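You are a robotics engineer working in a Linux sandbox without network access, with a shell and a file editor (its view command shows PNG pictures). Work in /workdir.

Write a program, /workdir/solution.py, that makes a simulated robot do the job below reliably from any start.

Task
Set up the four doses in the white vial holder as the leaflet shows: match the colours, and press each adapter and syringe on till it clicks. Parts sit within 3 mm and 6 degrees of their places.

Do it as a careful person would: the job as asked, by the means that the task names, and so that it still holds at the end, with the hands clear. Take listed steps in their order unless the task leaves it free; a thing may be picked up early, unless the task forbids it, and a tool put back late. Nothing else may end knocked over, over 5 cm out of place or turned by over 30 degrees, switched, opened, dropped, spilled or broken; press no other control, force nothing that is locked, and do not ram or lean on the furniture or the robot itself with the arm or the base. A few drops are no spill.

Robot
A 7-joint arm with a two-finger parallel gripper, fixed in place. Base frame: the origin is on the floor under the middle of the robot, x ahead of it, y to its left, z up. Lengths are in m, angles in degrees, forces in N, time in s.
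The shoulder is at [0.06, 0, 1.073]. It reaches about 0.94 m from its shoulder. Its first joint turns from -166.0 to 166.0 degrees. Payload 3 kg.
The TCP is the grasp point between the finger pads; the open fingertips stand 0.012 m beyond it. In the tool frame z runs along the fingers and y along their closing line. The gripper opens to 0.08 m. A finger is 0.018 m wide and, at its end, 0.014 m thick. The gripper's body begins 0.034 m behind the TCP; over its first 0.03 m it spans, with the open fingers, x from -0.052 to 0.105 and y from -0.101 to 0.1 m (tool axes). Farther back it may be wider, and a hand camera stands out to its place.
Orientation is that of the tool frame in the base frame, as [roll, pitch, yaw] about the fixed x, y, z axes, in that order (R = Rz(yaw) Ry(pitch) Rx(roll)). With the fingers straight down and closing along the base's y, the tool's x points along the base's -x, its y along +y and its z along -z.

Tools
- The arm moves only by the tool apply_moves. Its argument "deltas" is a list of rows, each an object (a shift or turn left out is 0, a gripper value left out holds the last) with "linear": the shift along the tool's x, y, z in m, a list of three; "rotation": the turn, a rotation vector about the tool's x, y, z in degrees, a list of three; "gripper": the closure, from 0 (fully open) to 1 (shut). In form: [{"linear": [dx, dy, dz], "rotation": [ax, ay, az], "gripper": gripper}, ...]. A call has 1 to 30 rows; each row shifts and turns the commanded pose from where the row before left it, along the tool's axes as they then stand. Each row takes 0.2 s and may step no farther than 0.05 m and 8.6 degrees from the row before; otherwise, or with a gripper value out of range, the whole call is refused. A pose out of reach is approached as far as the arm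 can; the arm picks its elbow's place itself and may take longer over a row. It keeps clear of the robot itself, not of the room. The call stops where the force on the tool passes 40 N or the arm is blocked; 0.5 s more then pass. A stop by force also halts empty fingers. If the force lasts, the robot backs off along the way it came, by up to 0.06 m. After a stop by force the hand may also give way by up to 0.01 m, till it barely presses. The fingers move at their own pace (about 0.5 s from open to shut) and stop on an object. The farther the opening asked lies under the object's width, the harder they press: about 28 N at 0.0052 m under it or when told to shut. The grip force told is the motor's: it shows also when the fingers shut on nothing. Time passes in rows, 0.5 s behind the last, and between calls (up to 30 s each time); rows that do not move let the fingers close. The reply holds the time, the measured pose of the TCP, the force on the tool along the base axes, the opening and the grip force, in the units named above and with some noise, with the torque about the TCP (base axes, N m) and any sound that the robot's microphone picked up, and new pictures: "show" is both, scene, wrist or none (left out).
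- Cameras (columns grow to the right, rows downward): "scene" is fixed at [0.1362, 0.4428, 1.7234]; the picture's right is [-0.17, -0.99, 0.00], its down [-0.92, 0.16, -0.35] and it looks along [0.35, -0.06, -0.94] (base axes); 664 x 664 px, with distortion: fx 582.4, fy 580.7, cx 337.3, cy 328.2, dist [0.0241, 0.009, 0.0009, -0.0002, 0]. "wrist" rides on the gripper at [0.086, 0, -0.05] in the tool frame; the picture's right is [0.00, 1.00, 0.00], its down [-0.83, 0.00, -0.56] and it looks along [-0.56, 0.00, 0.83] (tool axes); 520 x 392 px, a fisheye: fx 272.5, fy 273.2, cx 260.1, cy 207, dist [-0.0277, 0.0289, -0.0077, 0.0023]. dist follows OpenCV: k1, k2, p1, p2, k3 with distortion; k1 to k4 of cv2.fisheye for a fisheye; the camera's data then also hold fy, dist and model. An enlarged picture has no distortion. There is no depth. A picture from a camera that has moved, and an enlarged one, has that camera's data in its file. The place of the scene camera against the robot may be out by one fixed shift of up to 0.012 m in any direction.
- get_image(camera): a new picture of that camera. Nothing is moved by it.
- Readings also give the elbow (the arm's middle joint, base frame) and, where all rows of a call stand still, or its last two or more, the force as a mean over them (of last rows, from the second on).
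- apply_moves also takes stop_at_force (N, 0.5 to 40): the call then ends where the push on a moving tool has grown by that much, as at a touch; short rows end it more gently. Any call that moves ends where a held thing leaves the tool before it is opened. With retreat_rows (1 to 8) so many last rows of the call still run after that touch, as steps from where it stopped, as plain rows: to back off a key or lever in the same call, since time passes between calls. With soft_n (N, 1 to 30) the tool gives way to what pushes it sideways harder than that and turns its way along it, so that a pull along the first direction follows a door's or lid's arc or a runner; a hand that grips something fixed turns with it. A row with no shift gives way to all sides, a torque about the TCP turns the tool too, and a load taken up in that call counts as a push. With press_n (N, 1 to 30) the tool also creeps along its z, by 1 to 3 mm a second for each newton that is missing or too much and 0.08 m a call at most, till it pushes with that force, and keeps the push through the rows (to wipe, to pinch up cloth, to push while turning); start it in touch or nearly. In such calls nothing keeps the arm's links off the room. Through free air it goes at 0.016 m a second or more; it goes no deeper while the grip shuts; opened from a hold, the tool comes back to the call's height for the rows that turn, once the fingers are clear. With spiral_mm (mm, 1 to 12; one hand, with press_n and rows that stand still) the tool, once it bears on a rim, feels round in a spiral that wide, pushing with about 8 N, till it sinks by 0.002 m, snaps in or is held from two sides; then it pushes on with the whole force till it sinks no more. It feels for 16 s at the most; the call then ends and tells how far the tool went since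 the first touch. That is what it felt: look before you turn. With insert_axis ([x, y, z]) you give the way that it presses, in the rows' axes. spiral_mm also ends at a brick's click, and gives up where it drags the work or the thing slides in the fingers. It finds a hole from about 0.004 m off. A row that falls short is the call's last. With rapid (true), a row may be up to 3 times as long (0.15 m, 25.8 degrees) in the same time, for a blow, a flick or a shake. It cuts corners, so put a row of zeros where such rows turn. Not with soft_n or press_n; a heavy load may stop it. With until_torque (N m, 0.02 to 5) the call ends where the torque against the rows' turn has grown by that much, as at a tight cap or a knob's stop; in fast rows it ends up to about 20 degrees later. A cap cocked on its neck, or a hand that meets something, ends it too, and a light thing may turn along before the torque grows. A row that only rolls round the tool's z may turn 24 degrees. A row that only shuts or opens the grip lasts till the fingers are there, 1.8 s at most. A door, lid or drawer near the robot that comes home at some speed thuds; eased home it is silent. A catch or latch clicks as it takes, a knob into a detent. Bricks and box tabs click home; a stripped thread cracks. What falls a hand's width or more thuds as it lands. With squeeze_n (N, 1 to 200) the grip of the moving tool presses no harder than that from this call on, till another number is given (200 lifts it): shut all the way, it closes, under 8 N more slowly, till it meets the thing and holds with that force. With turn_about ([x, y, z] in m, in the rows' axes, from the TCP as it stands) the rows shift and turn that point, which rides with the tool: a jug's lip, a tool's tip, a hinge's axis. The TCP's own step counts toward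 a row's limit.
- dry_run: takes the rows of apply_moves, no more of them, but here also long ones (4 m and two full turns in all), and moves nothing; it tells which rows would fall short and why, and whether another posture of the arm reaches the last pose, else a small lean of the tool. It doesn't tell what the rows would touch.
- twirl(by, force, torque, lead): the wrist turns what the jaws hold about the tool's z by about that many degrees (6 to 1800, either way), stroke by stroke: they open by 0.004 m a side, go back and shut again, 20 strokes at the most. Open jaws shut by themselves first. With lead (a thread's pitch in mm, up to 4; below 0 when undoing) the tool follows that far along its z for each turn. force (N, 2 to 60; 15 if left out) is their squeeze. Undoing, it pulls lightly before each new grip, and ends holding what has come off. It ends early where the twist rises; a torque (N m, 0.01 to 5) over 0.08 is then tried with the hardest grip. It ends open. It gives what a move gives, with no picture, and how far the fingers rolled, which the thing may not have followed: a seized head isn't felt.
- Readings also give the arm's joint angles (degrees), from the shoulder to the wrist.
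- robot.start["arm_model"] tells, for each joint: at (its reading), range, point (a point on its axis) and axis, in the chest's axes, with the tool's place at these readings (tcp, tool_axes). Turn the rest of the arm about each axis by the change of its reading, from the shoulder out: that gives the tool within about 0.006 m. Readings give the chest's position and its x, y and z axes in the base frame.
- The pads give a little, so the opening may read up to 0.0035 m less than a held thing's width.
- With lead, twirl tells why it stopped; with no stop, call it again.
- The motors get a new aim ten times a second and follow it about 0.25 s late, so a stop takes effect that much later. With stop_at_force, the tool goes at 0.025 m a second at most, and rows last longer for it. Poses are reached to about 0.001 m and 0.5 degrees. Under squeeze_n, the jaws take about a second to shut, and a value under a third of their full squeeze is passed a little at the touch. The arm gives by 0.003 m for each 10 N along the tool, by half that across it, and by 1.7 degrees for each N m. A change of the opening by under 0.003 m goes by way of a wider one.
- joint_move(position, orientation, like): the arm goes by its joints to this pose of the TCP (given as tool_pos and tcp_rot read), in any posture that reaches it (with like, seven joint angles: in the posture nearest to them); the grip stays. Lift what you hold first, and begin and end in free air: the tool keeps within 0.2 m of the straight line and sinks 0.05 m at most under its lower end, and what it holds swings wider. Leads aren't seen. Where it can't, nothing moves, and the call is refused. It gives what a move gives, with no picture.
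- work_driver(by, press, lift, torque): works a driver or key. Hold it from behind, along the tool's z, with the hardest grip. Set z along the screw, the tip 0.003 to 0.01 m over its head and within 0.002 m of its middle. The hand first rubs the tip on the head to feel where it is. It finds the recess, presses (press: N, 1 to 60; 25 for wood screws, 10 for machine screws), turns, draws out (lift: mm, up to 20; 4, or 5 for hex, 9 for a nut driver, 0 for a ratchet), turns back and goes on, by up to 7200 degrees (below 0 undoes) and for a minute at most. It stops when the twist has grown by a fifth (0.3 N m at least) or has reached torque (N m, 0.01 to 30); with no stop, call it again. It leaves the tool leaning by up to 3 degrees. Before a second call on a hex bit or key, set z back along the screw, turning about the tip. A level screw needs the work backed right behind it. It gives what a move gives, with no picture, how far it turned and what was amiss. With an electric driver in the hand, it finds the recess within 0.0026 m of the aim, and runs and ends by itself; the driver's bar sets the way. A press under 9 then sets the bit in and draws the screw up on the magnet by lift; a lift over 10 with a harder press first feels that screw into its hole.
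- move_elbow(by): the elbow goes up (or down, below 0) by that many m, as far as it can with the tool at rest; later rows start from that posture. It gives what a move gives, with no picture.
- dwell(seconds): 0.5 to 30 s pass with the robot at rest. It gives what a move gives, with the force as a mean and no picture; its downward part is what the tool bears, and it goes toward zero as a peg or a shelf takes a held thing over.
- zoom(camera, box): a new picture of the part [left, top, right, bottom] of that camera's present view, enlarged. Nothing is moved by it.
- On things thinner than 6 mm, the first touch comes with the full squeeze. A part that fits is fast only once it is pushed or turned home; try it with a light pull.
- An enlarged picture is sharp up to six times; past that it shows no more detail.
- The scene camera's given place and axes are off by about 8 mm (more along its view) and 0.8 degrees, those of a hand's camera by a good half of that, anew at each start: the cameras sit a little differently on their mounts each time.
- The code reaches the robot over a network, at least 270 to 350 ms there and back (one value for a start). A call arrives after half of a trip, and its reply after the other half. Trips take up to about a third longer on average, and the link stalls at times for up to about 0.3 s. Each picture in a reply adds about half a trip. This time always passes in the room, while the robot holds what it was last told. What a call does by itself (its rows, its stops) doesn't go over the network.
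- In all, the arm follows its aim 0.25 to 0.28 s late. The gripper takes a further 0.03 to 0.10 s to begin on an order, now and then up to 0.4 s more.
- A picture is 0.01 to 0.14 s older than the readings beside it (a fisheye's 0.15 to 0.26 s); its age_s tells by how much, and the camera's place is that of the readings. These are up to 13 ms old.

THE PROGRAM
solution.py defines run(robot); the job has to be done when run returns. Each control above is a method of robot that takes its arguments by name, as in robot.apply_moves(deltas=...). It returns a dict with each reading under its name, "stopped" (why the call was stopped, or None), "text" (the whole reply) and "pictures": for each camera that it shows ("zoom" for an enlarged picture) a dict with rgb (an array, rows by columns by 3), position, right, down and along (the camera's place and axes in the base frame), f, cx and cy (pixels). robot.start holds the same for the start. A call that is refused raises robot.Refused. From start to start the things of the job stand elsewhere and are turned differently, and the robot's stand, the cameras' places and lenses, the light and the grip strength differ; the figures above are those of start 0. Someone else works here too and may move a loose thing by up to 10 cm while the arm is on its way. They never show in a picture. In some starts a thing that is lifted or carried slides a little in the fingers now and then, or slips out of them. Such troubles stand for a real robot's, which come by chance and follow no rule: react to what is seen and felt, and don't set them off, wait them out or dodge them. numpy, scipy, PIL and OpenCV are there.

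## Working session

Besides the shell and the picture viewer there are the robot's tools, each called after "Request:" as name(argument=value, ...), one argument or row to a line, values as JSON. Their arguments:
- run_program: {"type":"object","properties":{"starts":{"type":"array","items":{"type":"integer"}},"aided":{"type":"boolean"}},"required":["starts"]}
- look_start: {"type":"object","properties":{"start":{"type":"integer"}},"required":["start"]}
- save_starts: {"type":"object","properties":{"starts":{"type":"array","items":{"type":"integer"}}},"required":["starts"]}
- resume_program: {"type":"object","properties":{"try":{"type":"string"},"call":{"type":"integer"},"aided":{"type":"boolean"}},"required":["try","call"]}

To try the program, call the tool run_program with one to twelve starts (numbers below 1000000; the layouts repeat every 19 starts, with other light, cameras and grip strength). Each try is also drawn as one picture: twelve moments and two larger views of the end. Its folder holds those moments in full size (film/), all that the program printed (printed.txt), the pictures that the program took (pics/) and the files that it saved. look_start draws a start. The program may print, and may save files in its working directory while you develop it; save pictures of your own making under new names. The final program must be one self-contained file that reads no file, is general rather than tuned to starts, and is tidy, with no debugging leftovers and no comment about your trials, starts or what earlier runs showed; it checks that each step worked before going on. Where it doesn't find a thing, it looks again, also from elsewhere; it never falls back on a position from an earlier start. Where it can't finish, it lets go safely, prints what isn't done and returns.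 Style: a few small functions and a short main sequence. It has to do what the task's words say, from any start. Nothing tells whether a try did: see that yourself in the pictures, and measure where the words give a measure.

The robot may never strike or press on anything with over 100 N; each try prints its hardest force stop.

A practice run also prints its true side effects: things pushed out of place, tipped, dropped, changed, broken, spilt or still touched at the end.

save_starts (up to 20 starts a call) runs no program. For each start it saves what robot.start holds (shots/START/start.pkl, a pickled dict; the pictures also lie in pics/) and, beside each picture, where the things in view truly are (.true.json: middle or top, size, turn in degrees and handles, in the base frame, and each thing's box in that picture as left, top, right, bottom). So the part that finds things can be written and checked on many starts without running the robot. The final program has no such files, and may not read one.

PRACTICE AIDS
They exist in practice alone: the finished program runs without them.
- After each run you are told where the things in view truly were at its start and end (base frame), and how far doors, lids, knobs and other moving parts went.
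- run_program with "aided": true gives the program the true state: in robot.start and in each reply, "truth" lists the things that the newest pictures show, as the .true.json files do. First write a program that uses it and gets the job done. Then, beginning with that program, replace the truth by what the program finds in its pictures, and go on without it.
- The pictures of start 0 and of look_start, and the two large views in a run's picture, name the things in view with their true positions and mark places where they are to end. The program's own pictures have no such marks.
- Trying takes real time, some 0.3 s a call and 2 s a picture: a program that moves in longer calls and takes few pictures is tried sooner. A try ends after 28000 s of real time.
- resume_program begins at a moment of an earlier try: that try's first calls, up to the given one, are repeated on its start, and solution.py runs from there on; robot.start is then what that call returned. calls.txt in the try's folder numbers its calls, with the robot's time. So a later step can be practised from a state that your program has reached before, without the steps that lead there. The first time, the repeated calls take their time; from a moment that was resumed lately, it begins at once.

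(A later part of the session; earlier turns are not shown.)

```bash
cd /workdir; ls; ls src tmp runs; wc -l src/*; cat src/a_core.py
```

```text
__pycache__
base.py
build.sh
dev.py
geo.py
mont.py
pics
runs
shots
solution.py
src
start0
t1.py
t10.py
t11.py
t12.py
t13.py
t14.py
t15.py
t16.py
t17.py
t2.py
t3.py
t4.py
t5.py
t6.py
t7.py
t8.py
t9.py
tmp
runs:
001_start0
003_start0
004_start0
005_start0
006_start0
007_start0
008_start0
009_start0
010_start13
010_start3
010_start8
011_start10
011_start15
012_start15
013_start8
014_start8
015_start0

src:
a_core.py
b_sight.py
c_parts.py
d_room.py
e_bench.py
f_work.py
z_dev.py

tmp:
HH.pkl
a.png
b.png
c.png
layouts.pkl
m.png
m10.png
m15.png
t_probe.py
t_survey.py
x_geom.py
x_offsets.py
  261 src/a_core.py
  140 src/b_sight.py
  118 src/c_parts.py
   42 src/d_room.py
   85 src/e_bench.py
  170 src/f_work.py
   41 src/z_dev.py
  857 total
"""Sets up the four doses: vials into their wells, neck plate, adapters, syringes.

Lengths are in m and angles in degrees unless a name says otherwise. A pose is a 4 x 4 matrix.
"""
from collections import namedtuple
from functools import cache, cached_property

import cv2
import numpy as np
from scipy.ndimage import gaussian_filter1d
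from scipy.optimize import least_squares
from scipy.spatial.transform import Rotation

UP = np.array([0.0, 0.0, 1.0])
TABLE = 0.74
HOLDER_TOP = 0.022
WELLS = (np.arange(4) - 1.5) * 0.062
POSTS = (-0.131, 0.131)
LABEL = -0.0319
PLATE_TOP = 0.013
FLAT = [0.01, 0.01, 1e-9, 1e-9, 1e-9, 0.05]
UPRIGHT = [0.01, 0.01, 1e-9, 1e-9, 1e-9, 1e-9]
IN_HAND = [0.003, 0.001, 0.003, 0.005, 0.05, 1e-9]

Kind = namedtuple("Kind", "stands seat depth grip opening width press profile")
KINDS = {
    "vial": Kind(0, 0.006, 0.016, 0.07, 0.036, 0.0195, 12, [(0.021, 0.053), (0.01, 0.069)]),
    "adapter": Kind(0, 0.067, 0.008, 0.035, 0.03, 0.014, 22, [(0.0145, 0.018), (0.0075, 0.034)]),
    "syringe": Kind(0.006, 0.092, 0.009, 0.105, 0.028, 0.0103, 12, [(0.014, 0.092), (0.009, 0.13)]),
}
OVERVIEW = [(0, -0.1, 0.3, -90, 15), (0.18, -0.1, 0.32, -90, 20), (0.2, 0.06, 0.32, -90, 20), (0.12, 0.05, 0.32, -30, 25),
            (0, 0.06, 0.32, -90, 0), (-0.18, 0.06, 0.3, -130, 15), (-0.16, -0.1, 0.3, -90, 20)]
CLOSE_UPS = [(-0.03, 0, 0.17, -165, 0), (-0.04, -0.03, 0.17, -130, 20), (0, 0.03, 0.2, -90, -15),
             (0.02, -0.03, 0.17, -60, 20), (0.04, 0, 0.19, -10, 0)]
WIDE, NEAR = [110, 40, 410, 340], [160, 190, 360, 390]


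class Trouble(Exception):
    """A step did not work."""


# ---------------------------------------------------------------- poses

def pose(xyz=(0, 0, 0), yaw=0.0, pitch=0.0, roll=0.0):
    T = np.eye(4)
    T[:3, :3] = Rotation.from_euler("xyz", [roll, pitch, yaw], degrees=True).as_matrix()
    T[:3, 3] = xyz
    return T


def nudge(step):
    """The pose for a shift and a rotation vector in radians."""
    T = pose(step[:3])
    T[:3, :3] = Rotation.from_rotvec(step[3:]).as_matrix()
    return T


def hand(xyz, yaw, lean=0.0):
    """Fingers down, the camera's side towards yaw; lean turns the fingers towards that side."""
    return pose(xyz, yaw, -lean, 180)


def put(T, points):
    return np.asarray(points, float) @ T[:3, :3].T + T[:3, 3]


def shifted(T, by):
    return pose(by) @ T


def yaw_of(T):
    return np.degrees(np.arctan2(T[1, 0], T[0, 0]))


def unit(v):
    return v / (np.linalg.norm(v, axis=-1, keepdims=True) + 1e-12)


inv = np.linalg.inv
MOUNT = pose((0.086, 0, -0.05), pitch=-34.08) @ pose(yaw=90)


# ---------------------------------------------------------------- pictures

class Lens:
    """What has been learnt about a camera: its mounting error and how it shows the colours."""

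    def __init__(self):
        self.error, self.white, self.colours, self.table = np.zeros(6), None, None, None


class View:
    """A picture with its camera, and maps of what shows in it."""

    def __init__(self, picture, lens, opening=None):
        self.data, self.lens, self.opening = picture, lens, opening
        axes = np.array([picture["right"], picture["down"], picture["along"]]).T
        self.given = pose(picture["position"])
        self.given[:3, :3] = Rotation.from_matrix(axes).as_matrix()

    @property
    def camera(self):
        return self.given @ nudge(self.lens.error)

    @property
    def tool(self):
        return self.given @ inv(MOUNT)

    @cached_property
    def rgb(self):
        rgb = self.data["rgb"].astype(np.float32)
        return rgb / (np.percentile(rgb.min(2), 97) if self.lens.white is None else self.lens.white)

    @cached_property
    def pale(self):
        return np.minimum(self.rgb.min(2), 1.1)

    @cached_property
    def vivid(self):
        return np.ptp(self.rgb, axis=2) / (self.rgb.max(2) + 0.05)

    @cached_property
    def hue(self):
        return chroma(cv2.GaussianBlur(self.rgb, (0, 0), 0.7))

    @cached_property
    def covered(self):
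        """How much each pixel differs from the bare table (0 to 1)."""
        return np.minimum(np.linalg.norm(self.hue - self.lens.table, axis=2) / np.linalg.norm(self.lens.table), 1)

    @cached_property
    def tints(self):
        """For each of the four colours, how much each pixel is like it (0 to 1)."""
        hue, colours = self.hue, self.lens.colours
        strength, match = hue @ colours.T / (colours ** 2).sum(1), unit(hue) @ unit(colours).T
        return np.clip(strength / 0.3 - 1.1, 0, 1) * np.clip((match - 0.88) / 0.07, 0, 1)

    def project(self, points):
        d = self.data
        x, y, z = np.moveaxis(put(inv(self.camera), points), -1, 0)
        centre = np.array([d["cx"], d["cy"]])
        if d.get("model") == "fisheye":
            r = np.hypot(x, y) + 1e-12
            angle = np.minimum(np.arctan2(r, z), 1.5)
            gain, centre = angle * np.polyval([*d["dist"][::-1], 1], angle ** 2) / r, centre - 0.5
        else:
            gain = 1 / np.maximum(z, 1e-3)
            if "dist" in d:
                gain = gain * np.polyval([d["dist"][1], d["dist"][0], 1], (x * x + y * y) * gain ** 2)
        return np.stack([x * gain * d["f"], y * gain * d.get("fy", d["f"])], -1) + centre

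    def sample(self, image, points):
        """The image's values where these points show; NaN outside the picture."""
        return pixels(image, self.project(points))

    def hidden(self, points):
        """Which points lie behind the fingers."""
        if self.opening is None:
            return np.zeros(points.shape[:-1], bool)
        x, y, z = np.moveaxis(put(inv(self.tool), points) - MOUNT[:3, 3], -1, 0)
        part = -0.077 / np.minimum(x, -1e-6)
        return (part < 1) & (part * z < 0.064) & (part * np.abs(y) > 0.38 * self.opening)


def pixels(image, at):
    """The image's values at these places; NaN outside it."""
    values = cv2.remap(image, at.reshape(-1, *at.shape[-2:]).astype(np.float32), None, cv2.INTER_LINEAR,
                       borderValue=[np.nan] * 4)
    return values.reshape(at.shape[:-1] + image.shape[2:])


def chroma(rgb):
    level = np.log(rgb + 0.04)
    return level - level.mean(-1, keepdims=True)


# ---------------------------------------------------------------- the arm

class Arm:
    """Keeps track of the commanded pose, the newest readings and what was heard."""

    def __init__(self, robot):
        self.robot, self.lens = robot, Lens()
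        self.state, self.sounds = robot.start, []
        self.aim = self.pose

    @property
    def pose(self):
        roll, pitch, yaw = self.state["tcp_rot"]
        return pose(self.state["tool_pos"], yaw, pitch, roll)

    @property
    def width(self):
        return self.state["grip_width"]

    def call(self, control, **arguments):
        reply = getattr(self.robot, control)(**arguments)
        if "tool_pos" in reply:
            self.state = reply
        if "heard" in reply:
            self.sounds.append(str(reply["heard"]))
        return reply

    def move(self, *goals, step=0.04, width=None, rest=1, **options):
        """Goes through the poses; returns True if it got there without a stop."""
        path = [self.aim] + [T for a, b in zip((self.aim,) + goals, goals) for T in line(a, b, step)]
        rows = [{"linear": row[:3, 3].tolist(),
                 "rotation": Rotation.from_matrix(row[:3, :3]).as_rotvec(degrees=True).tolist()}
                for row in (inv(a) @ b for a, b in zip(path, path[1:]))] + [{} for _ in range(rest)]
        if width is not None:
            rows[0]["gripper"] = 1 - width / 0.08
        for first in range(0, len(rows), 30):
            reply = self.call("apply_moves", deltas=rows[first:first + 30], **options)
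            if reply["stopped"] or "out of reach" in reply["text"]:
                self.aim = self.pose
                return False
        self.aim = path[-1]
        return True

    def ease(self, goal, stages=3):
        """Comes to the goal in stages, each starting from the measured pose, which makes up for friction."""
        for left in range(stages, 0, -1):
            self.aim = self.pose
            if not self.move(shifted(goal, (self.aim - goal)[2, 3] * (1 - 1 / left) * UP), step=0.004, rest=0):
                raise Trouble("the arm was stopped")
        self.aim = self.pose

    def feel(self, goal, force, step=0.003):
        """Goes down to the goal, or till the push has grown by force; returns True if it met something."""
        met = not self.move(goal, step=step, stop_at_force=force)
        if met:
            self.aim = shifted(goal, (self.pose - goal)[2, 3] * UP)
        return met

    def rise(self, height, step=0.02):
        return self.move(shifted(self.aim, height * UP), step=step, rest=0)

    def look(self, box=None):
        if box is None:
            return View(self.call("get_image", camera="wrist")["pictures"]["wrist"], self.lens, self.width)
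        return View(self.call("zoom", camera="wrist", box=box)["pictures"]["zoom"], self.lens, self.width)


def wrist_yaw(T):
    """The tool's yaw, counted so that it runs without a jump over the last joint's range."""
    middle = np.degrees(np.arctan2(T[1, 3], T[0, 3] - 0.06)) + 225
    return (yaw_of(T) - middle + 180) % 360 - 180 + middle


def line(start, goal, step):
    """Poses along a straight line up to the goal, turning the way round that the last joint allows."""
    turn = wrist_yaw(goal) - wrist_yaw(start)
    rest = Rotation.from_matrix((inv(pose(yaw=turn) @ start) @ goal)[:3, :3]).as_rotvec()
    shift = goal[:3, 3] - start[:3, 3]
    count = int(max(1, np.ceil(np.linalg.norm(shift) / step),
                    np.ceil((abs(turn) + np.degrees(np.linalg.norm(rest))) / 8.4)))
    poses = []
    for part in np.arange(1, count + 1) / count:
        poses.append(pose(yaw=turn * part) @ start @ nudge([0, 0, 0, *rest * part]))
        poses[-1][:3, 3] = start[:3, 3] + shift * part
    return poses
```

```bash
cd /workdir; cat src/b_sight.py src/c_parts.py
```

```text
# ---------------------------------------------------------------- matching shapes

def grid(frame, half, pitch):
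    """A square of points in the frame's x-y plane."""
    line = np.arange(-round(half / pitch), round(half / pitch) + 1) * pitch
    x, y = np.meshgrid(line, line)
    return put(frame, np.stack([x, y, 0 * x], -1))


def mean_over(image, mask):
    return cv2.filter2D(image.astype(np.float32), -1, (mask / mask.sum()).astype(np.float32))


def best_pose(layers, frame, reach, pitch, yaws, size=0.17):
    """Slides and turns a flat shape round the frame; returns the best score and its pose.

    Each layer is a function that gives a map's values at points and one that gives the shape's weights.
    """
    points = grid(frame, reach + size, pitch)
    near = np.abs(put(inv(frame), points)).max(-1) <= reach
    images = [values(points).astype(np.float32) for values, _ in layers]
    best = (-np.inf, frame)
    for yaw in yaws:
        u, v, _ = np.moveaxis(grid(pose(yaw=-yaw), size, pitch), -1, 0)
        score = sum(cv2.filter2D(np.nan_to_num(image), -1, weights(u, v).astype(np.float32))
                    for image, (_, weights) in zip(images, layers))
        at = np.unravel_index(np.where(near, score, -np.inf).argmax(), score.shape)
        if score[at] > best[0]:
            best = (score[at], pose(points[at], yaw_of(frame) + yaw))
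    return best


def contrast(plus, *minus):
    return plus / plus.sum() - sum(mask / mask.sum() for mask in minus) / len(minus)


def circle(centre, radius, count=32):
    """Points and directions of an outline; the brighter side lies outside, or inside if radius < 0."""
    angle = np.arange(count) * 2 * np.pi / count
    out = np.stack([np.cos(angle), np.sin(angle), 0 * angle], 1)
    return np.hstack([centre + radius * out, np.cross(out, UP)])


def rectangle(centre, length, breadth, counts=(8, 3)):
    sides = []
    for out in np.array([[0, 1, 0], [0, -1, 0], [1, 0, 0], [-1, 0, 0]]):
        along = np.cross(out, UP)
        for part in np.linspace(-0.8, 0.8, counts[abs(out[0])]):
            sides.append([*(centre + (out + part * along) * [length / 2, breadth / 2, 0]), *along])
    return np.array(sides)


def edges(view, image, T, outline, reach):
    """Seeks the outline, set at pose T, up to reach to either side; returns a measure of misfit.

    The measure takes a new pose and gives each edge point's distance from it, in m at the thing.
    """
    points = put(T, outline[:, :3])
    at = view.project(points)
    along = unit(view.project(put(T, outline[:, :3] + 1e-4 * outline[:, 3:])) - at)
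    across = np.stack([along[:, 1], -along[:, 0]], 1)
    scale = view.data["f"] / np.linalg.norm(points - view.camera[:3, 3], axis=1).mean()
    steps = np.arange(-round(2 * reach * scale) - 5, round(2 * reach * scale) + 6) / 2
    line = at[:, None] + steps[:, None] * across[:, None]
    profile = np.mean([pixels(image, line + side * along[:, None]) for side in (-1, 0, 1)], 0)
    slope = gaussian_filter1d(profile, 1.6, axis=1, order=1, mode="nearest")
    peak = np.nan_to_num(slope)[:, 4:-4].argmax(1) + 4
    a, b, c = (slope[np.arange(len(peak)), peak + k] for k in (-1, 0, 1))
    seen = (b > 0.008) & (b >= a) & (b >= c)
    offset = steps[peak] + 0.25 * (a - c) / np.minimum(a - 2 * b + c, -1e-9)
    found = at + offset[:, None] * across
    return lambda T: ((view.project(put(T, outline[:, :3])) - found) * across).sum(1)[seen] / scale


def solve(misfit, spread):
    """The robust best step, each of whose values is expected to lie within its spread."""
    spread = np.array(spread, float)
    fit = least_squares(lambda x: np.append(misfit(x * spread) / 2e-4, x), np.zeros(len(spread)),
                        loss="cauchy", diff_step=None)
    return fit.x * spread


# ---------------------------------------------------------------- the holder

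def holder_shape(u, v):
    """Masks of the holder's coloured parts, of its white top and of the table round it."""
    du = np.where(np.abs(u) < 0.124, np.abs(u % 0.062 - 0.031), 1)
    marks = [(np.hypot(du, v) < 0.015 + m) | ((du < 0.02 + m / 2) & (np.abs(v - LABEL) < 0.005 + m / 2))
             for m in (0, 0.008)]
    within = [(np.abs(u) < 0.145 + m) & (np.abs(v) < 0.042 + m) for m in (-0.002, 0.006, 0.018)]
    return marks[0], within[0] & ~marks[1], within[2] & ~within[1]


def spot_holder(view, frame, reach, pitch, yaws):
    def weights(order):
        return lambda u, v: contrast(*(holder_shape(u, v)[k] for k in order))
    layers = [(lambda points: view.sample(view.pale, points + HOLDER_TOP * UP), weights((1, 0, 2))),
              (lambda points: view.sample(view.vivid, points + HOLDER_TOP * UP), weights((0, 1, 2)))]
    return best_pose(layers, frame, reach, pitch, yaws)


HOLDER_OUTLINE = np.vstack([circle([u, 0, HOLDER_TOP], 0.0215) for u in WELLS]
                           + [rectangle([u, LABEL, HOLDER_TOP], 0.0437, 0.0127) for u in WELLS])


def calibrate(views, holder):
    """Fits the holder's pose and the hand camera's mounting error to the pictures."""
    lens = views[0].lens
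    starts = [spot_holder(view, holder, 0.03, 0.002, range(-4, 5)) for view in views]
    pairs = [(view, T) for view, (score, T) in zip(views, starts) if score > 0.5]
    if len(pairs) < 4:
        raise Trouble("the holder was not seen well enough")
    for reach in (0.003, 0.0015, 0.001):
        misfits = [edges(view, view.pale, T, HOLDER_OUTLINE, reach) for view, T in pairs]

        def misfit(x):
            lens.error = x[6:]
            return np.concatenate([measure(holder @ nudge(x[:6])) for measure in misfits])
        step = solve(misfit, FLAT + [0.004] * 3 + [0.007] * 3)
        rest = np.median(np.abs(misfit(step)))
        holder = holder @ nudge(step[:6])
        pairs = [(view, holder) for view, _ in pairs]
    if rest > 0.0004:
        raise Trouble("the pictures of the holder do not agree")
    return holder, rest


def learn_colours(views, holder):
    """Takes white from the holder's top, the four colours from its labels and the table's from beside it."""
    def colour(spots):
        points = put(holder, [(u, v, HOLDER_TOP) for u, v in spots])
        return np.nanmedian([view.sample(np.float32(view.data["rgb"]), points) for view in views], (0, 1))
    lens = views[0].lens
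    lens.white = colour([(u, v) for u in (-0.062, 0, 0.062) for v in (-0.015, 0, 0.015, 0.03)])
    lens.colours = chroma(np.array([colour([(u + du, LABEL) for du in (-0.012, 0, 0.012)]) for u in WELLS])
                          / lens.white)
    around = [(u, v) for u in np.arange(-0.2, 0.15, 0.01) for v in np.arange(-0.2, -0.05, 0.01)]
    lens.table = chroma(colour(around) / lens.white)


# ---------------------------------------------------------------- the loose parts

def evidence(view, kind, points, pitch):
    """How much the picture looks as if a part stood at each point: by its top, and by each colour."""
    @cache
    def shows(height, out=0.0, angle=0):
        side = put(pose(yaw=angle), unit((view.camera[:3, 3] - points) * [1, 1, 0]))
        spots = points + height * UP + out * side
        return np.where(view.hidden(spots)[..., None], -9, view.project(spots))

    def ring(image, height, inner, outer):
        radius = np.linalg.norm(grid(pose(), outer + pitch, pitch), axis=-1)
        mask = np.clip(np.minimum(outer - radius, radius - (inner or -1)) / pitch + 0.5, 0, 1)
        values = pixels(image, shows(height))
        return mean_over(np.nan_to_num(values), mask) + 0 * values

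    def front(image, height, out):
        return np.mean([pixels(image, shows(height, out, angle)) for angle in (-45, 0, 45)], 0)

    pale, tints = view.pale, view.tints
    if kind == "vial":
        top = np.minimum((ring(pale, 0.0685, 0.0055, 0.009) - ring(pale, 0.0685, 0, 0.003)) / 0.12,
                         (0.25 - ring(view.vivid, 0.0685, 0, 0.009)) / 0.1)
        hues = (front(tints, 0.0375, 0.021) - np.maximum(front(tints, 0.015, 0.021), front(tints, 0.0685, 0.006))) / 0.5
    elif kind == "adapter":
        dark = np.maximum(ring(pale, 0.034, 0, 0.003), ring(pale, 0.034, 0.009, 0.012))
        top = (ring(pale, 0.034, 0.0048, 0.007) - dark) / 0.15
        hues = (front(tints, 0.018, 0.012) - ring(tints, 0.018, 0.02, 0.024)) / 0.6
    else:
        top = (ring(pale, 0.0915, 0.007, 0.011) - ring(pale, 0.0915, 0.017, 0.021)) / 0.12
        hues = (ring(tints, 0.13, 0, 0.008) - ring(tints, 0.13, 0.011, 0.015)) / 0.7
    return np.clip([top, *np.moveaxis(hues, -1, 0)], -0.3, 1)


def spot_parts(views, kind, frame, reach, pitch=0.002):
    """For each colour, the best score and place of a part that stands on the frame's plane."""
    points = grid(frame, reach + 0.03, pitch)
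    signs = np.array([evidence(view, kind, points, pitch) for view in views])
    signs = np.maximum(np.nansum(signs, 0), 0) / (np.isfinite(signs).sum(0) + 0.7)
    near = np.abs(put(inv(frame), points)).max(-1) <= reach
    scores = np.sqrt(signs[0] * signs[1:]) * near
    return [(score.max(), points[np.unravel_index(score.argmax(), score.shape)], score) for score in scores]


def merged(views, image_of, height):
    """A function that gives the mean, over the pictures, of a map at points raised by height."""
    def values(points):
        points = points + height * UP
        seen = np.array([np.where(view.hidden(points), np.nan, view.sample(image_of(view), points)) for view in views])
        return np.nansum(seen, 0) / np.maximum(np.isfinite(seen).sum(0), 1)
    return values


def spot_plate(views, frame, reach, pitch, yaws):
    def weights(u, v):
        hole = np.min([np.hypot(u - well, v) for well in WELLS], 0)
        within = [(np.abs(u) < 0.141 + m) & (np.abs(v) < 0.0255 + m) for m in (0, 0.01)]
        return contrast(within[0] & (hole > 0.0125), hole < 0.0125, within[1] & ~within[0])
    return best_pose([(merged(views, lambda view: view.covered, PLATE_TOP), weights)], frame, reach, pitch, yaws)


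PLATE_OUTLINE = np.vstack([circle([u, 0, PLATE_TOP], 0.0125) for u in WELLS])


def fit_plate(view, plate):
    """Sets the plate's pose exactly by the rims of its holes."""
    for reach in (0.002, 0.001):
        misfit = edges(view, view.pale, plate, PLATE_OUTLINE, reach)
        plate = plate @ nudge(solve(lambda x: misfit(plate @ nudge(x)), FLAT))
    return plate


def spot_leaflet(views, holder):
    """The middle of the leaflet's foot, with y pointing the way that it leans."""
    def weights(u, v):
        board = (np.abs(u) < 0.21) & (v > 0) & (v < 0.02)
        return contrast(board, (np.abs(u) < 0.225) & (np.abs(v) < 0.02) & ~board)
    layers = [(merged(views, lambda view: view.covered * view.pale, 0), weights)]
    return best_pose(layers, holder @ pose((0, 0.25, 0)), 0.15, 0.003, range(-30, 31), 0.23)


def band(view, T, radius, low, high):
    """The lower edge, upper edge and sides of an upright band as the camera sees them, bright within."""
    eye = put(inv(T), view.camera[:3, 3]) * [1, 1, 0]
    limit = np.degrees(np.arccos(min(radius / np.linalg.norm(eye), 0.9)))
    front = np.array([put(pose(yaw=part * limit), unit(eye)) for part in np.linspace(-1, 1, 25)])
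    sides = [[*(radius * out + height * UP), *unit(np.cross(eye, out))]
             for out in front[[0, -1]] for height in np.linspace(low, high, 10)[1:-1]]
    return (np.hstack([radius * front + low * UP, np.cross(UP, front)])[1:-1],
            np.hstack([radius * front + high * UP, np.cross(front, UP)])[4:-4], np.array(sides))


def outlines(view, part, T):
    """Pairs of a map and an outline by which the part can be measured."""
    kind, colour = part[0], view.lens.colours[part[1]]
    strength = view.hue @ colour / (colour @ colour)
    if kind == "vial":
        return [(strength, np.vstack(band(view, T, 0.021, 0.029, 0.047))), (view.pale, circle([0, 0, 0.069], 0.0043))]
    if kind == "adapter":
        lower, _, sides = band(view, T, 0.0144, 0.0006, 0.0165)
        return [(strength, np.vstack([lower, sides, band(view, T, 0.0075, 0, 0.021)[1]]))]
    return [(strength, circle([0, 0, 0.13], -0.009))]


def fit_part(view, part, T, spread=UPRIGHT, reaches=(0.004, 0.002, 0.001)):
    """Sets the part's pose by its outline; returns it with the share of the outline that fits."""
    for reach in reaches:
        shapes = outlines(view, part, T)
        misfits = [edges(view, image, T, outline, reach) for image, outline in shapes]

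        def misfit(x):
            return np.concatenate([measure(T @ nudge(x)) for measure in misfits])
        step = solve(misfit, spread)
        share = (np.abs(misfit(step)) < 0.0005).sum() / sum(len(outline) for _, outline in shapes)
        T = T @ nudge(step)
    return T, share
```

```bash
cd /workdir; cat src/d_room.py src/e_bench.py src/f_work.py src/z_dev.py
```

```text
# ---------------------------------------------------------------- room for the hand

def column(base, radius, top):
    """Points on an upright cylinder, from its top down to the table."""
    rim = np.vstack([circle(np.zeros(3), radius, 12)[:, :3], np.zeros(3)]) + base
    return np.vstack([rim + rise * UP for rise in np.arange(top, TABLE - base[2], -0.008)])


def slab(T, length, breadth, top):
    """Points on the top of a box."""
    u, v = np.meshgrid(*(np.linspace(-size / 2, size / 2, int(size / 0.008) + 2) for size in (length, breadth)))
    return put(T, np.stack([u.ravel(), v.ravel(), top + 0 * u.ravel()], 1))


def hand_boxes(opening):
    """The hand in the tool frame: fingers, body, camera and wrist, each box by its middle and half size."""
    side = opening / 2
    spans = np.array([(-0.010, 0.010, side + 0.015, -0.006, 0.012),
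                      (-0.011, 0.011, side + 0.022, -0.016, -0.006),
                      (-0.011, 0.011, side + 0.027, -0.036, -0.016),
                      (-0.024, 0.024, 0.103, -0.05, -0.034),
                      (-0.033, 0.033, 0.103, -0.11, -0.048),
                      (0.0, 0.106, 0.025, -0.11, -0.05),
                      (-0.055, 0.11, 0.06, -0.3, -0.06)])
    back, front, half, low, high = spans.T
    return (np.stack([back + front, 0 * half, low + high], 1) / 2,
            np.stack([front - back, 2 * half, high - low], 1) / 2)


def gap(T, boxes, points):
    """The least distance from the boxes, set at pose T, to the points; below 0 where they overlap."""
    out = np.abs(put(inv(T), points)[:, None] - boxes[0]) - boxes[1]
    return (np.linalg.norm(np.maximum(out, 0), axis=2) + np.minimum(out.max(2), 0)).min()


def in_reach(T):
    """Whether the last joint stays well within its range and the elbow need not fold up at this pose."""
    wrist = put(T, (0, 0, -0.21)) - [0.06, 0, 0]
    bearing = np.degrees(np.arctan2(T[1, 3], T[0, 3] - 0.06))
    return abs(wrist_yaw(T) - bearing - 225) < 145 and np.hypot(*wrist[:2]) > 0.315


# ---------------------------------------------------------------- the bench

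class Bench:
    """What is known of the things on the table, and the looks that tell it."""

    def __init__(self, arm):
        self.arm = arm
        self.holder = self.plate = self.leaflet = self.stand = None
        self.places, self.done = {}, set()

    def seat(self, kind, colour):
        return put(self.holder, (WELLS[colour], 0, KINDS[kind].seat))

    def obstacles(self, without=None):
        """Points on all that the hand has to keep clear of."""
        points = [slab(self.holder, 0.29, 0.084, HOLDER_TOP)]
        points += [column(put(self.holder, (u, 0, 0)), r, top) for u in POSTS for r, top in ((0.0065, 0.063), (0.004, 0.077))]
        for part, base in self.places.items():
            if part != without:
                points += [column(base, radius, top) for radius, top in KINDS[part[0]].profile]
        if self.plate is not None and without != "plate":
            points.append(slab(self.plate, 0.282, 0.051, PLATE_TOP))
        if self.stand is not None:
            points.append(slab(self.stand, 0.06, 0.22, 0.04))
        if self.leaflet is not None:
            points.append(slab(self.leaflet @ pose((0, -0.005, 0), roll=70) @ pose((0, 0.14, 0)), 0.42, 0.28, 0))
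        return np.vstack(points)

    def travel(self, goal, width=None, load=None, part=None):
        """Rises, crosses no higher than is needed to clear all things, and comes down to the goal."""
        arm, points = self.arm, self.obstacles(part)
        bodies = [(np.eye(4), hand_boxes(max(arm.width, width or 0)))] + ([load] if load else [])
        for height in np.arange(max(arm.aim[2, 3], goal[2, 3]), TABLE + 0.4, 0.01):
            ends = [shifted(T, (height - T[2, 3]) * UP) for T in (arm.aim, goal)]
            near = points[points[:, 2] > height - 0.16]
            if not len(near) or all(gap(T @ held, boxes, near) > 0.012
                                    for T in line(*ends, 0.02) for held, boxes in bodies):
                break
        if not arm.move(*ends, goal, width=width, rest=2):
            raise Trouble("the arm was stopped on its way")

    def look_from(self, spots):
        views = []
        for u, v, height, yaw, lean in spots:
            self.travel(self.holder @ hand((u, v, height), yaw, lean), width=0.08)
            views.append(self.arm.look())
        return views

    def find_holder(self):
        """Finds the holder roughly in the first pictures, then exactly with the hand's camera."""
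        pictures = self.arm.robot.start["pictures"].values()
        score, self.holder = max((spot_holder(View(picture, Lens()), pose((0.4, 0.3, TABLE)), 0.4, 0.005, range(0, 360, 3))
                                  for picture in pictures), key=lambda best: best[0])
        if score < 0.7:
            raise Trouble("the holder was not found")
        far = self.look_from(OVERVIEW)
        near = self.look_from(CLOSE_UPS)
        self.holder, rest = calibrate(near, self.holder)
        learn_colours(near, self.holder)
        debug("holder", self.holder[:3, 3], yaw_of(self.holder), rest, self.arm.lens.error)
        self.take_stock([View(view.data, view.lens, view.opening) for view in far + near])

    def take_stock(self, views):
        """Notes where the leaflet is, and all parts that are not yet in their places."""
        score, leaflet = spot_leaflet(views, self.holder)
        if score > 0.35:
            self.leaflet = leaflet
        if "plate" not in self.done:
            score, plate = spot_plate(views, self.holder, 0.3, 0.003, range(-90, 90, 2))
            self.plate = plate if score > 0.35 else None
            debug("plate", score)
        for kind in KINDS:
            wanted = [colour for colour in range(4) if (kind, colour) not in self.done]
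            found = spot_parts(views, kind, shifted(self.holder, KINDS[kind].stands * UP), 0.34) if wanted else []
            debug(kind, [round(float(f[0]), 2) for f in found])
            for colour in wanted:
                self.places.pop((kind, colour), None)
                if found[colour][0] > 0.5:
                    self.places[kind, colour] = found[colour][1]
        row = np.array([self.places.get(("syringe", colour), [np.nan] * 3) for colour in range(4)])
        if np.isfinite(row).all() and not any(("syringe", colour) in self.done for colour in range(4)):
            along = np.linalg.svd(row - row.mean(0))[2][0]
            self.stand = pose((*row.mean(0)[:2], TABLE), np.degrees(np.arctan2(along[0], -along[1])))


# ---------------------------------------------------------------- handling the round parts

def best_hand(grips, opening, points, easy):
    """Of the given hand poses the roomiest; where several have room, the upright one nearest the easy yaw."""
    boxes = hand_boxes(opening)

    def merit(T):
        lean = np.degrees(np.arccos(np.clip(-T[2, 2], -1, 1)))
        return min(gap(T, boxes, points), 0.014) - 3e-4 * lean - 2e-5 * abs(wrist_yaw(T) - easy)
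    best = max(filter(in_reach, grips), key=merit)
    return best, gap(best, boxes, points)


def pick(bench, part):
    """Takes the part; returns its pose in the tool frame."""
    arm, spec, base = bench.arm, KINDS[part[0]], bench.places[part]
    facing = yaw_of(bench.stand if part[0] == "syringe" else bench.holder)
    grips = [hand(base + (spec.grip + abs(lean) * 7e-5) * UP, facing + yaw, lean)
             for yaw in range(0, 360, 180 if part[0] == "syringe" else 10) for lean in (0, -10, 10, 20, 30, 40)]
    grip, room = best_hand(grips, spec.opening, bench.obstacles(part), wrist_yaw(arm.aim))
    debug("pick", part, round(yaw_of(inv(bench.holder) @ grip)), round(np.degrees(np.arcsin(grip[2, 0]))), room)
    bench.travel(shifted(grip, 0.05 * UP), width=0.06)
    stands, share = fit_part(arm.look(WIDE), part, pose(base, yaw_of(grip)))
    debug("  hover", share, stands[:3, 3] - base)
    if share < 0.4:
        raise Trouble("it is no longer where it was seen")
    grip = shifted(grip, stands[:3, 3] - base)
    arm.move(shifted(grip, 0.035 * UP), width=spec.opening, rest=2)
    arm.aim = arm.pose
    if arm.feel(grip, 4, 0.005):
        raise Trouble("the hand met something on its way down")
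    arm.move(width=0)
    held = measure(arm, part, inv(grip) @ stands)
    del bench.places[part]
    arm.rise(0.065 if part[0] == "syringe" else 0.01, 0.01)
    return held


def measure(arm, part, held):
    """Where the part now sits in the fingers."""
    view = arm.look(NEAR)
    if abs(arm.width - KINDS[part[0]].width) > 0.003:
        raise Trouble("it is not in the fingers")
    if part[0] == "syringe":
        return held
    seen, share = fit_part(view, part, view.tool @ held, IN_HAND, (0.005, 0.003, 0.002, 0.001))
    now = inv(view.tool) @ seen
    change = inv(held) @ now
    debug("  held", arm.width, share, change[:3, 3], "tilt %.1f" % np.degrees(change[0, 2]))
    return now


def put_in(bench, part, held):
    arm, spec, seat = bench.arm, KINDS[part[0]], bench.seat(*part)
    yaws = range(0, 360, 180 if part[0] == "syringe" else 10)
    goals = [pose(seat, yaw_of(bench.holder) + yaw) @ inv(held) for yaw in yaws]
    goal, room = best_hand(goals, spec.opening, bench.obstacles(), wrist_yaw(arm.aim))
    target = goal @ held
    radius, height = np.max(spec.profile, 0)
    load = (held, (np.array([[0, 0, height / 2]]), np.array([[radius, radius, height / 2]])))
    bench.travel(shifted(goal, (spec.depth + 0.018) * UP), load=load)
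    for attempt in range(4):
        held = measure(arm, part, held)
        goal = target @ inv(held) @ OFFSET(part, attempt)
        arm.ease(shifted(goal, (spec.depth + 0.003) * UP))
        debug("  over", round(yaw_of(inv(bench.holder) @ goal)), room, (arm.pose - goal)[:2, 3])
        arm.sounds.clear()
        arm.feel(shifted(goal, -0.016 * UP), spec.press)
        held = measure(arm, part, held)
        left = (inv(target) @ arm.pose @ held)[:3, 3]
        debug("  pressed", left, arm.sounds)
        if arm.sounds or (part[0] == "vial" and left[2] < 0.003):
            break
        arm.move(shifted(goal, (spec.depth + 0.018) * UP), step=0.005)
    arm.move(width=spec.opening)
    arm.rise(0.04)
    debug("  end", arm.sounds)
    bench.places[part] = seat
    bench.done.add(part)


def OFFSET(part, attempt):
    return np.eye(4)


def set_part(bench, kind, colour):
    for attempt in range(3):
        try:
            if (kind, colour) not in bench.places:
                raise Trouble("it was not found")
            return put_in(bench, (kind, colour), pick(bench, (kind, colour)))
        except Trouble as trouble:
            print(kind, colour, trouble)
            bench.arm.move(width=KINDS[kind].opening)
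            bench.arm.rise(0.05)
            bench.take_stock(bench.look_from(OVERVIEW))
    raise Trouble("gave up")


# ---------------------------------------------------------------- the neck plate

def pick_plate(bench, plate, grip, opening, width):
    arm, goal = bench.arm, plate @ grip
    bench.travel(shifted(goal, 0.03 * UP), width=opening)
    arm.ease(shifted(goal, 0.012 * UP))
    debug("  plate over", (arm.pose - goal)[:2, 3])
    if arm.feel(goal, 4):
        arm.rise(0.03)
        raise Trouble("the hand met something on its way down")
    arm.move(width=0)
    view = arm.look(WIDE)
    debug("  plate grip", arm.width, (view.tool - goal)[:3, 3])
    arm.rise(0.01, 0.005)
    return inv(grip)


def put_plate(bench, held, target, depth, opening):
    arm = bench.arm
    goals = [target @ pose(yaw=yaw) @ inv(held) for yaw in (0, 180)]
    goal = min(filter(in_reach, goals), key=lambda T: abs(wrist_yaw(T) - wrist_yaw(arm.aim)))
    load = (held, (np.array([[0, 0, 0.0065]]), np.array([[0.141, 0.0255, 0.0065]])))
    bench.travel(shifted(goal, (depth + 0.015) * UP), load=load, part="plate")
    view = arm.look(WIDE)
    arm.ease(shifted(goal, (depth + 0.002) * UP))
    debug("  over", arm.width, (arm.pose - goal)[:2, 3])
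    arm.feel(shifted(goal, -0.006 * UP), 6)
    debug("  touch", (arm.pose - goal)[:3, 3], arm.sounds)
    arm.move(width=opening)
    arm.rise(0.04)
    bench.plate = goal @ held


def set_plate(bench):
    arm, plate = bench.arm, bench.plate
    yaw = yaw_of(inv(bench.holder) @ plate)
    bench.travel(plate @ hand((0, 0.03, 0.2), -90 if abs(yaw) < 90 else 90, 10), width=0.08)
    view = arm.look(WIDE)
    score, plate = spot_plate([view], plate, 0.015, 0.001, range(-4, 5))
    plate = fit_plate(view, plate)
    debug("plate", score, plate[:3, 3], yaw_of(plate))
    points, easy = bench.obstacles("plate"), wrist_yaw(arm.aim)
    grip, room = best_hand([plate @ hand((0, 0, 0.015), yaw) for yaw in (0, 180)], 0.066, points, easy)
    debug("  across", room)
    if room < 0.008:
        grips = [plate @ hand((0, 0, 0.017), yaw, lean) for yaw in (90, 270) for lean in (0, 5, 10)]
        grip, room = best_hand(grips, 0.048, points, easy)
        debug("  along", room, round(yaw_of(inv(bench.holder) @ grip)), grip[2, 2])
        held = pick_plate(bench, plate, inv(plate) @ grip, 0.048, 0.0446)
        put_plate(bench, held, bench.holder @ pose((-0.031, 0, 0.0645)), 0.012, 0.048)
        plate = bench.plate
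        grip, room = best_hand([plate @ hand((0, 0, 0.012), yaw) for yaw in (0, 180)], 0.066, points, wrist_yaw(arm.aim))
    held = pick_plate(bench, plate, inv(plate) @ grip, 0.066, 0.0506)
    put_plate(bench, held, bench.holder @ pose((0, 0, 0.0525)), 0.018, 0.066)
    bench.done.add("plate")


def run(robot):
    bench = Bench(Arm(robot))
    try:
        bench.find_holder()
        for kind in KINDS:
            for colour in range(4):
                set_part(bench, kind, colour)
            if kind == "vial":
                set_plate(bench)
    except Trouble as trouble:
        print("Not done:", trouble)
    bench.look_from(OVERVIEW[:1])


import pickle, time
np.set_printoptions(suppress=True, precision=1, linewidth=200)
LOG = []
NOTES = open("notes.txt", "w")


def debug(*things):
    def show(t):
        if isinstance(t, np.ndarray):
            return str((t * 1000).round(1))
        return "%.4f" % t if isinstance(t, (float, np.floating)) else str(t)
    print("[%d]" % len(LOG), *map(show, things), file=NOTES, flush=True)


plain_call, plain_move, plain_run = Arm.call, Arm.move, run


def logged_call(self, control, **arguments):
    reply = plain_call(self, control, **arguments)
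    LOG.append(dict(control=control, arguments=arguments, aim=self.aim, reply=dict(reply)))
    if reply.get("stopped") and ("stop_at_force" not in arguments or "leaves" in str(reply["stopped"])):
        debug("STOP", reply["stopped"])
    if "heard" in reply and reply["heard"] != "snap":
        debug("HEARD", reply["heard"])
    return reply


def logged_move(self, *goals, **options):
    done = plain_move(self, *goals, **options)
    LOG[-1]["after"] = self.aim
    return done


def run(robot):
    Arm.call, Arm.move = logged_call, logged_move
    try:
        plain_run(robot)
    finally:
        pickle.dump(LOG, open("log.pkl", "wb"))
```

```bash
cd /workdir; cat tmp/x_geom.py; cat runs/015_start0/notes.txt; cat dev.py t13.py t15.py t16.py t17.py mont.py tmp/x_offsets.py; ls runs/015_start0
```

```text
def run(robot):
    bench = Bench(Arm(robot))
    arm = bench.arm
    bench.find_holder()
    for part in (("vial", 1), ("vial", 0), ("adapter", 0), ("adapter", 2), ("syringe", 3), ("syringe", 0)):
        spec, base = KINDS[part[0]], bench.places[part]
        facing = yaw_of(bench.stand if part[0] == "syringe" else bench.holder)
        for yaw in ((0, 180) if part[0] == "syringe" else (-180, -90, 0)):
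            grip = hand(base + spec.grip * UP, facing + yaw)
            opening = 0.028 if part[0] == "syringe" else 0.04
            if not in_reach(grip) or gap(grip, hand_boxes(opening), bench.obstacles(part)) < 0.004:
                grip = shifted(grip, 0.04 * UP)
                if not in_reach(grip):
                    continue
            bench.travel(shifted(grip, 0.05 * UP), width=opening)
            arm.look([160, 120, 360, 320])
            debug("view", part, yaw, "hover")
            arm.feel(grip, 4, 0.005)
            arm.move(rest=1)
            arm.look(NEAR)
            debug("view", part, yaw, "grip")
            if part[0] == "syringe":
                arm.look(WIDE)
            arm.rise(0.05)
    pick(bench, ("syringe", 3))
    arm.rise(0.02)
    arm.look(NEAR), arm.look(WIDE), arm.look()
[24] holder [457.3 471.8 740. ] -45.0330 0.0001 [-0.6  2.4  0.2  0.5  5.7  6.7]
[24] plate 0.5579
[24] vial [0.84, 0.79, 0.9, 0.83]
[24] adapter [0.93, 0.9, 0.93, 0.85]
[24] syringe [0.89, 0.88, 0.89, 0.89]
[26] view ('vial', 1) -90 hover
[29] view ('vial', 1) -90 grip
[32] view ('vial', 1) 0 hover
[35] view ('vial', 1) 0 grip
[38] view ('vial', 0) -90 hover
[41] view ('vial', 0) -90 grip
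[44] view ('vial', 0) 0 hover
[47] view ('vial', 0) 0 grip
[50] view ('adapter', 0) -180 hover
[53] view ('adapter', 0) -180 grip
[56] view ('adapter', 0) -90 hover
[59] view ('adapter', 0) -90 grip
[62] view ('adapter', 0) 0 hover
[65] view ('adapter', 0) 0 grip
[68] view ('adapter', 2) -180 hover
[71] view ('adapter', 2) -180 grip
[74] view ('adapter', 2) -90 hover
[77] view ('adapter', 2) -90 grip
[80] view ('adapter', 2) 0 hover
[83] view ('adapter', 2) 0 grip
[86] view ('syringe', 3) 0 hover
[89] view ('syringe', 3) 0 grip
[93] view ('syringe', 3) 180 hover
[96] view ('syringe', 3) 180 grip
[100] view ('syringe', 0) 0 hover
[103] view ('syringe', 0) 0 grip
[107] view ('syringe', 0) 180 hover
[110] view ('syringe', 0) 180 grip
[112] pick ('syringe', 3) 175 0 0.0086
[114]   hover 0.6875 [0.3 1.3 0. ]
import pickle,time,sys,glob
exec(''.join(open(f).read() for f in sorted(glob.glob('/workdir/src/[a-s]_*.py'))))
np.set_printoptions(suppress=True,precision=2,linewidth=200)
def save(fn,im): cv2.imwrite(fn,np.ascontiguousarray(im[...,::-1]))
from mont import mont
from dev import *
L=pickle.load(open(sys.argv[1]+'/log.pkl','rb'))
for i in range(int(sys.argv[2])-1,int(sys.argv[3])):
    l=L[i];r=l['reply']
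    if 'tool_pos' in r:
        print(i+1,l['control'],len(l['arguments'].get('deltas',[])),{k:v for k,v in l['arguments'].items() if k!='deltas'},'aim',(l.get('after',l['aim'])[:3,3]*1000).round(1),'pos',np.array(r['tool_pos'])*1000,r['tcp_rot'],r['joint angles'],r['force'],r['grip_width'],r['stopped'])
        if len(sys.argv)>4: print('   ',r['text'][:600].replace('\n',' | '))
from dev import *
COL=['blue','red','green','yellow']
def setup(run):
    L=pickle.load(open(run+'/log.pkl','rb'))
    lens=Lens();P=[l for l in L if l['control']=='get_image']
    near=[View(l['reply']['pictures']['wrist'],lens,0.08) for l in P[7:12]]
    import re
    m=re.search(r'holder \[(.*?)\] (\S+)',open(run+'/notes.txt').read())
    H=pose(np.array(m[1].split(),float)/1000,float(m[2]))
    H,_=calibrate(near,H);learn_colours(near,H)
    return L,lens,H
def truth(L,i,kind,c):
    n={'vial':'%s band vial','adapter':'%s vial adapter','syringe':'%s band syringe','plate':'neck plate%.0s'}[kind]%COL[c]
    t=[t for t in L[i-1]['reply'].get('truth',[]) if t['name']==n]
    return t[0] if t else None
def zoom(L,i,lens): return View(L[i-1]['reply']['pictures']['zoom'],lens,0.02)
if __name__=='__main__':
  L,lens,H=setup('runs/012_start15')
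  for kind,items,g0 in(('vial',[(0,26,30),(1,39,43),(2,52,56),(3,65,69)],[0.021,0.029,0.046,0.00445,0.0685]),('adapter',[(0,104,108),(1,119,123),(2,134,138),(3,149,153)],[0.0145,0,0.0165,0.0075,0.034])):
    g=np.array(g0);V=[(c,zoom(L,i,lens),k) for c,a,b in items for k,i in enumerate((a,b))]
    tr=np.array([truth(L,a,kind,c)['centre'][:2] for c,a,b in items]);xy=np.array([[t,t] for t in tr])
    def outl(v,T,g,c,k):
        lo,hi,si=band(v,T,*g[:3]);col=lens.colours[c];im=v.hue@col/(col@col)
        if kind=='vial': return [(im,lo),(im,hi),(im,si),(v.pale,circle([0,0,g[4]],g[3]))]
        return [(im,lo),(im,si)]+([(v.pale,circle([0,0,g[4]],-g[3]))] if k==0 else [])
    for reach in(0.003,0.0015,0.001):
        E=[]
        for c,v,k in V:
            T=pose((*xy[c,k],TABLE))
            for j,(im,o) in enumerate(outl(v,T,g,c,k)):
                o=o.copy();E.append((c,v,k,j,o,edges(v,im,T,o,reach)))
        def res(x,split=False):
            gg=g+x[:5];XY=xy+x[5:].reshape(4,2,2);R=[]
            for c,v,k,j,o,m in E:
                T=pose((*XY[c,k],TABLE));o[:]=outl(v,T,gg,c,k)[j][1];R.append(m(T))
            return R if split else np.concatenate(R+[(XY[:,0]-tr).ravel()*0.7,(XY[:,0]-XY[:,1])[:,0]*0])
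        x=solve(res,[0.001]*5+[0.003]*16);R=res(x,True);g=g+x[:5];xy=xy+x[5:].reshape(4,2,2)
    print(kind,g*1000)
    for c in range(4):
        v=V[2*c+1][1];print(' ',c,'hover-truth',(xy[c,0]-tr[c])*1000,'grip-hover (tool)',v.tool[:2,:2].T@(xy[c,1]-xy[c,0])*1000,'in tool',put(inv(v.tool),(*xy[c,1],TABLE))*1000,[(len(r),round(float(np.median(abs(r)))*1000,2)) for e,r in zip(E,R) if e[0]==c and len(r)])
from t15 import *
L,lens,H=setup('runs/013_start8')
for i in range(159,168):
    r=L[i-1]['reply'];t=truth(L,i,'plate',0);print(i,L[i-1]['control'],r.get('tool_pos'),r.get('stopped') and r['stopped'][:30],t and (t['centre'],t['yaw']))
ims=[]
for c,calls in enumerate(([30,34,39,44,49,54],[64,68,73,78,83,88],[98,102,107,112,117,122],[132,136,141,146,151,156])):
    held=None
    for i in calls:
        v=zoom(L,i,lens);t=truth(L,i,'vial',c)
        if held is None:
            T,sh=fit_part(v,('vial',c),pose((*t['centre'][:2],TABLE),yaw_of(v.tool)));held=inv(v.tool)@T
        T,sh=fit_part(v,('vial',c),v.tool@held,[0.003,0.001,0.003,0.01,0.1,1e-9],(0.004,0.004,0.002,0.001))
        held=inv(v.tool)@T
        print(c,i,round(sh,2),'held',put(held,(0,0,0.065))*1000,'tilt',round(np.degrees(np.arccos(T[2,2])),1),t['tilt'],'err',(put(T,(0,0,0.0345))-t['centre'])*1000)
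        im=v.data['rgb'][...,::-1].copy()
        for _,o in outlines(v,('vial',c),T):
            for p in v.project(put(T,o[:,:3])): cv2.circle(im,(int(p[0]*16),int(p[1]*16)),24,(255,0,255),-1,cv2.LINE_AA,4)
        ims.append(im[:400,110:410])
mont(ims[6:12]+ims[18:],'tmp/m.png',6,0.85)
from t15 import *
L,lens,H=setup(sys.argv[1])
kind,c=sys.argv[2],int(sys.argv[3])
for i in range(int(sys.argv[4]),int(sys.argv[5])+1):
    r=L[i-1]['reply'];t=truth(L,i,kind,c)
    print(i,L[i-1]['control'][:5],r.get('tool_pos'),r.get('grip_width'),r.get('force'),r.get('heard',''),'S' if r.get('stopped') else '',t and (t['centre'],t['tilt'],t['yaw']))
print('seat',put(H,(WELLS[c],0,0))*1000)
import sys,cv2,numpy as np
def mont(files,out,cols,scale=1.0):
    ims=[cv2.imread(f) if isinstance(f,str) else f for f in files]
    ims=[cv2.resize(i,None,fx=scale,fy=scale,interpolation=cv2.INTER_AREA if scale<1 else cv2.INTER_CUBIC) for i in ims]
    h=max(i.shape[0] for i in ims);w=max(i.shape[1] for i in ims)
    rows=(len(ims)+cols-1)//cols
    M=np.zeros((rows*h,cols*w,3),np.uint8)
    for k,i in enumerate(ims):
        M[k//cols*h:k//cols*h+i.shape[0],k%cols*w:k%cols*w+i.shape[1]]=i
    cv2.imwrite(out,M)
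if __name__=='__main__':
    mont(sys.argv[4:],sys.argv[1],int(sys.argv[2]),float(sys.argv[3]))


def OFFSET(part, attempt):
    if part[0] == "vial":
        return np.eye(4)
    d = [0.004, 0.003, 0.002, 0.0][attempt] * (1 if part[1] < 2 else -1)
    return pose((d, 0, 0) if part[1] % 2 else (0, d, 0))
calls.txt
film
film.png
log.pkl
notes.txt
pics
printed.txt
solution.py
```

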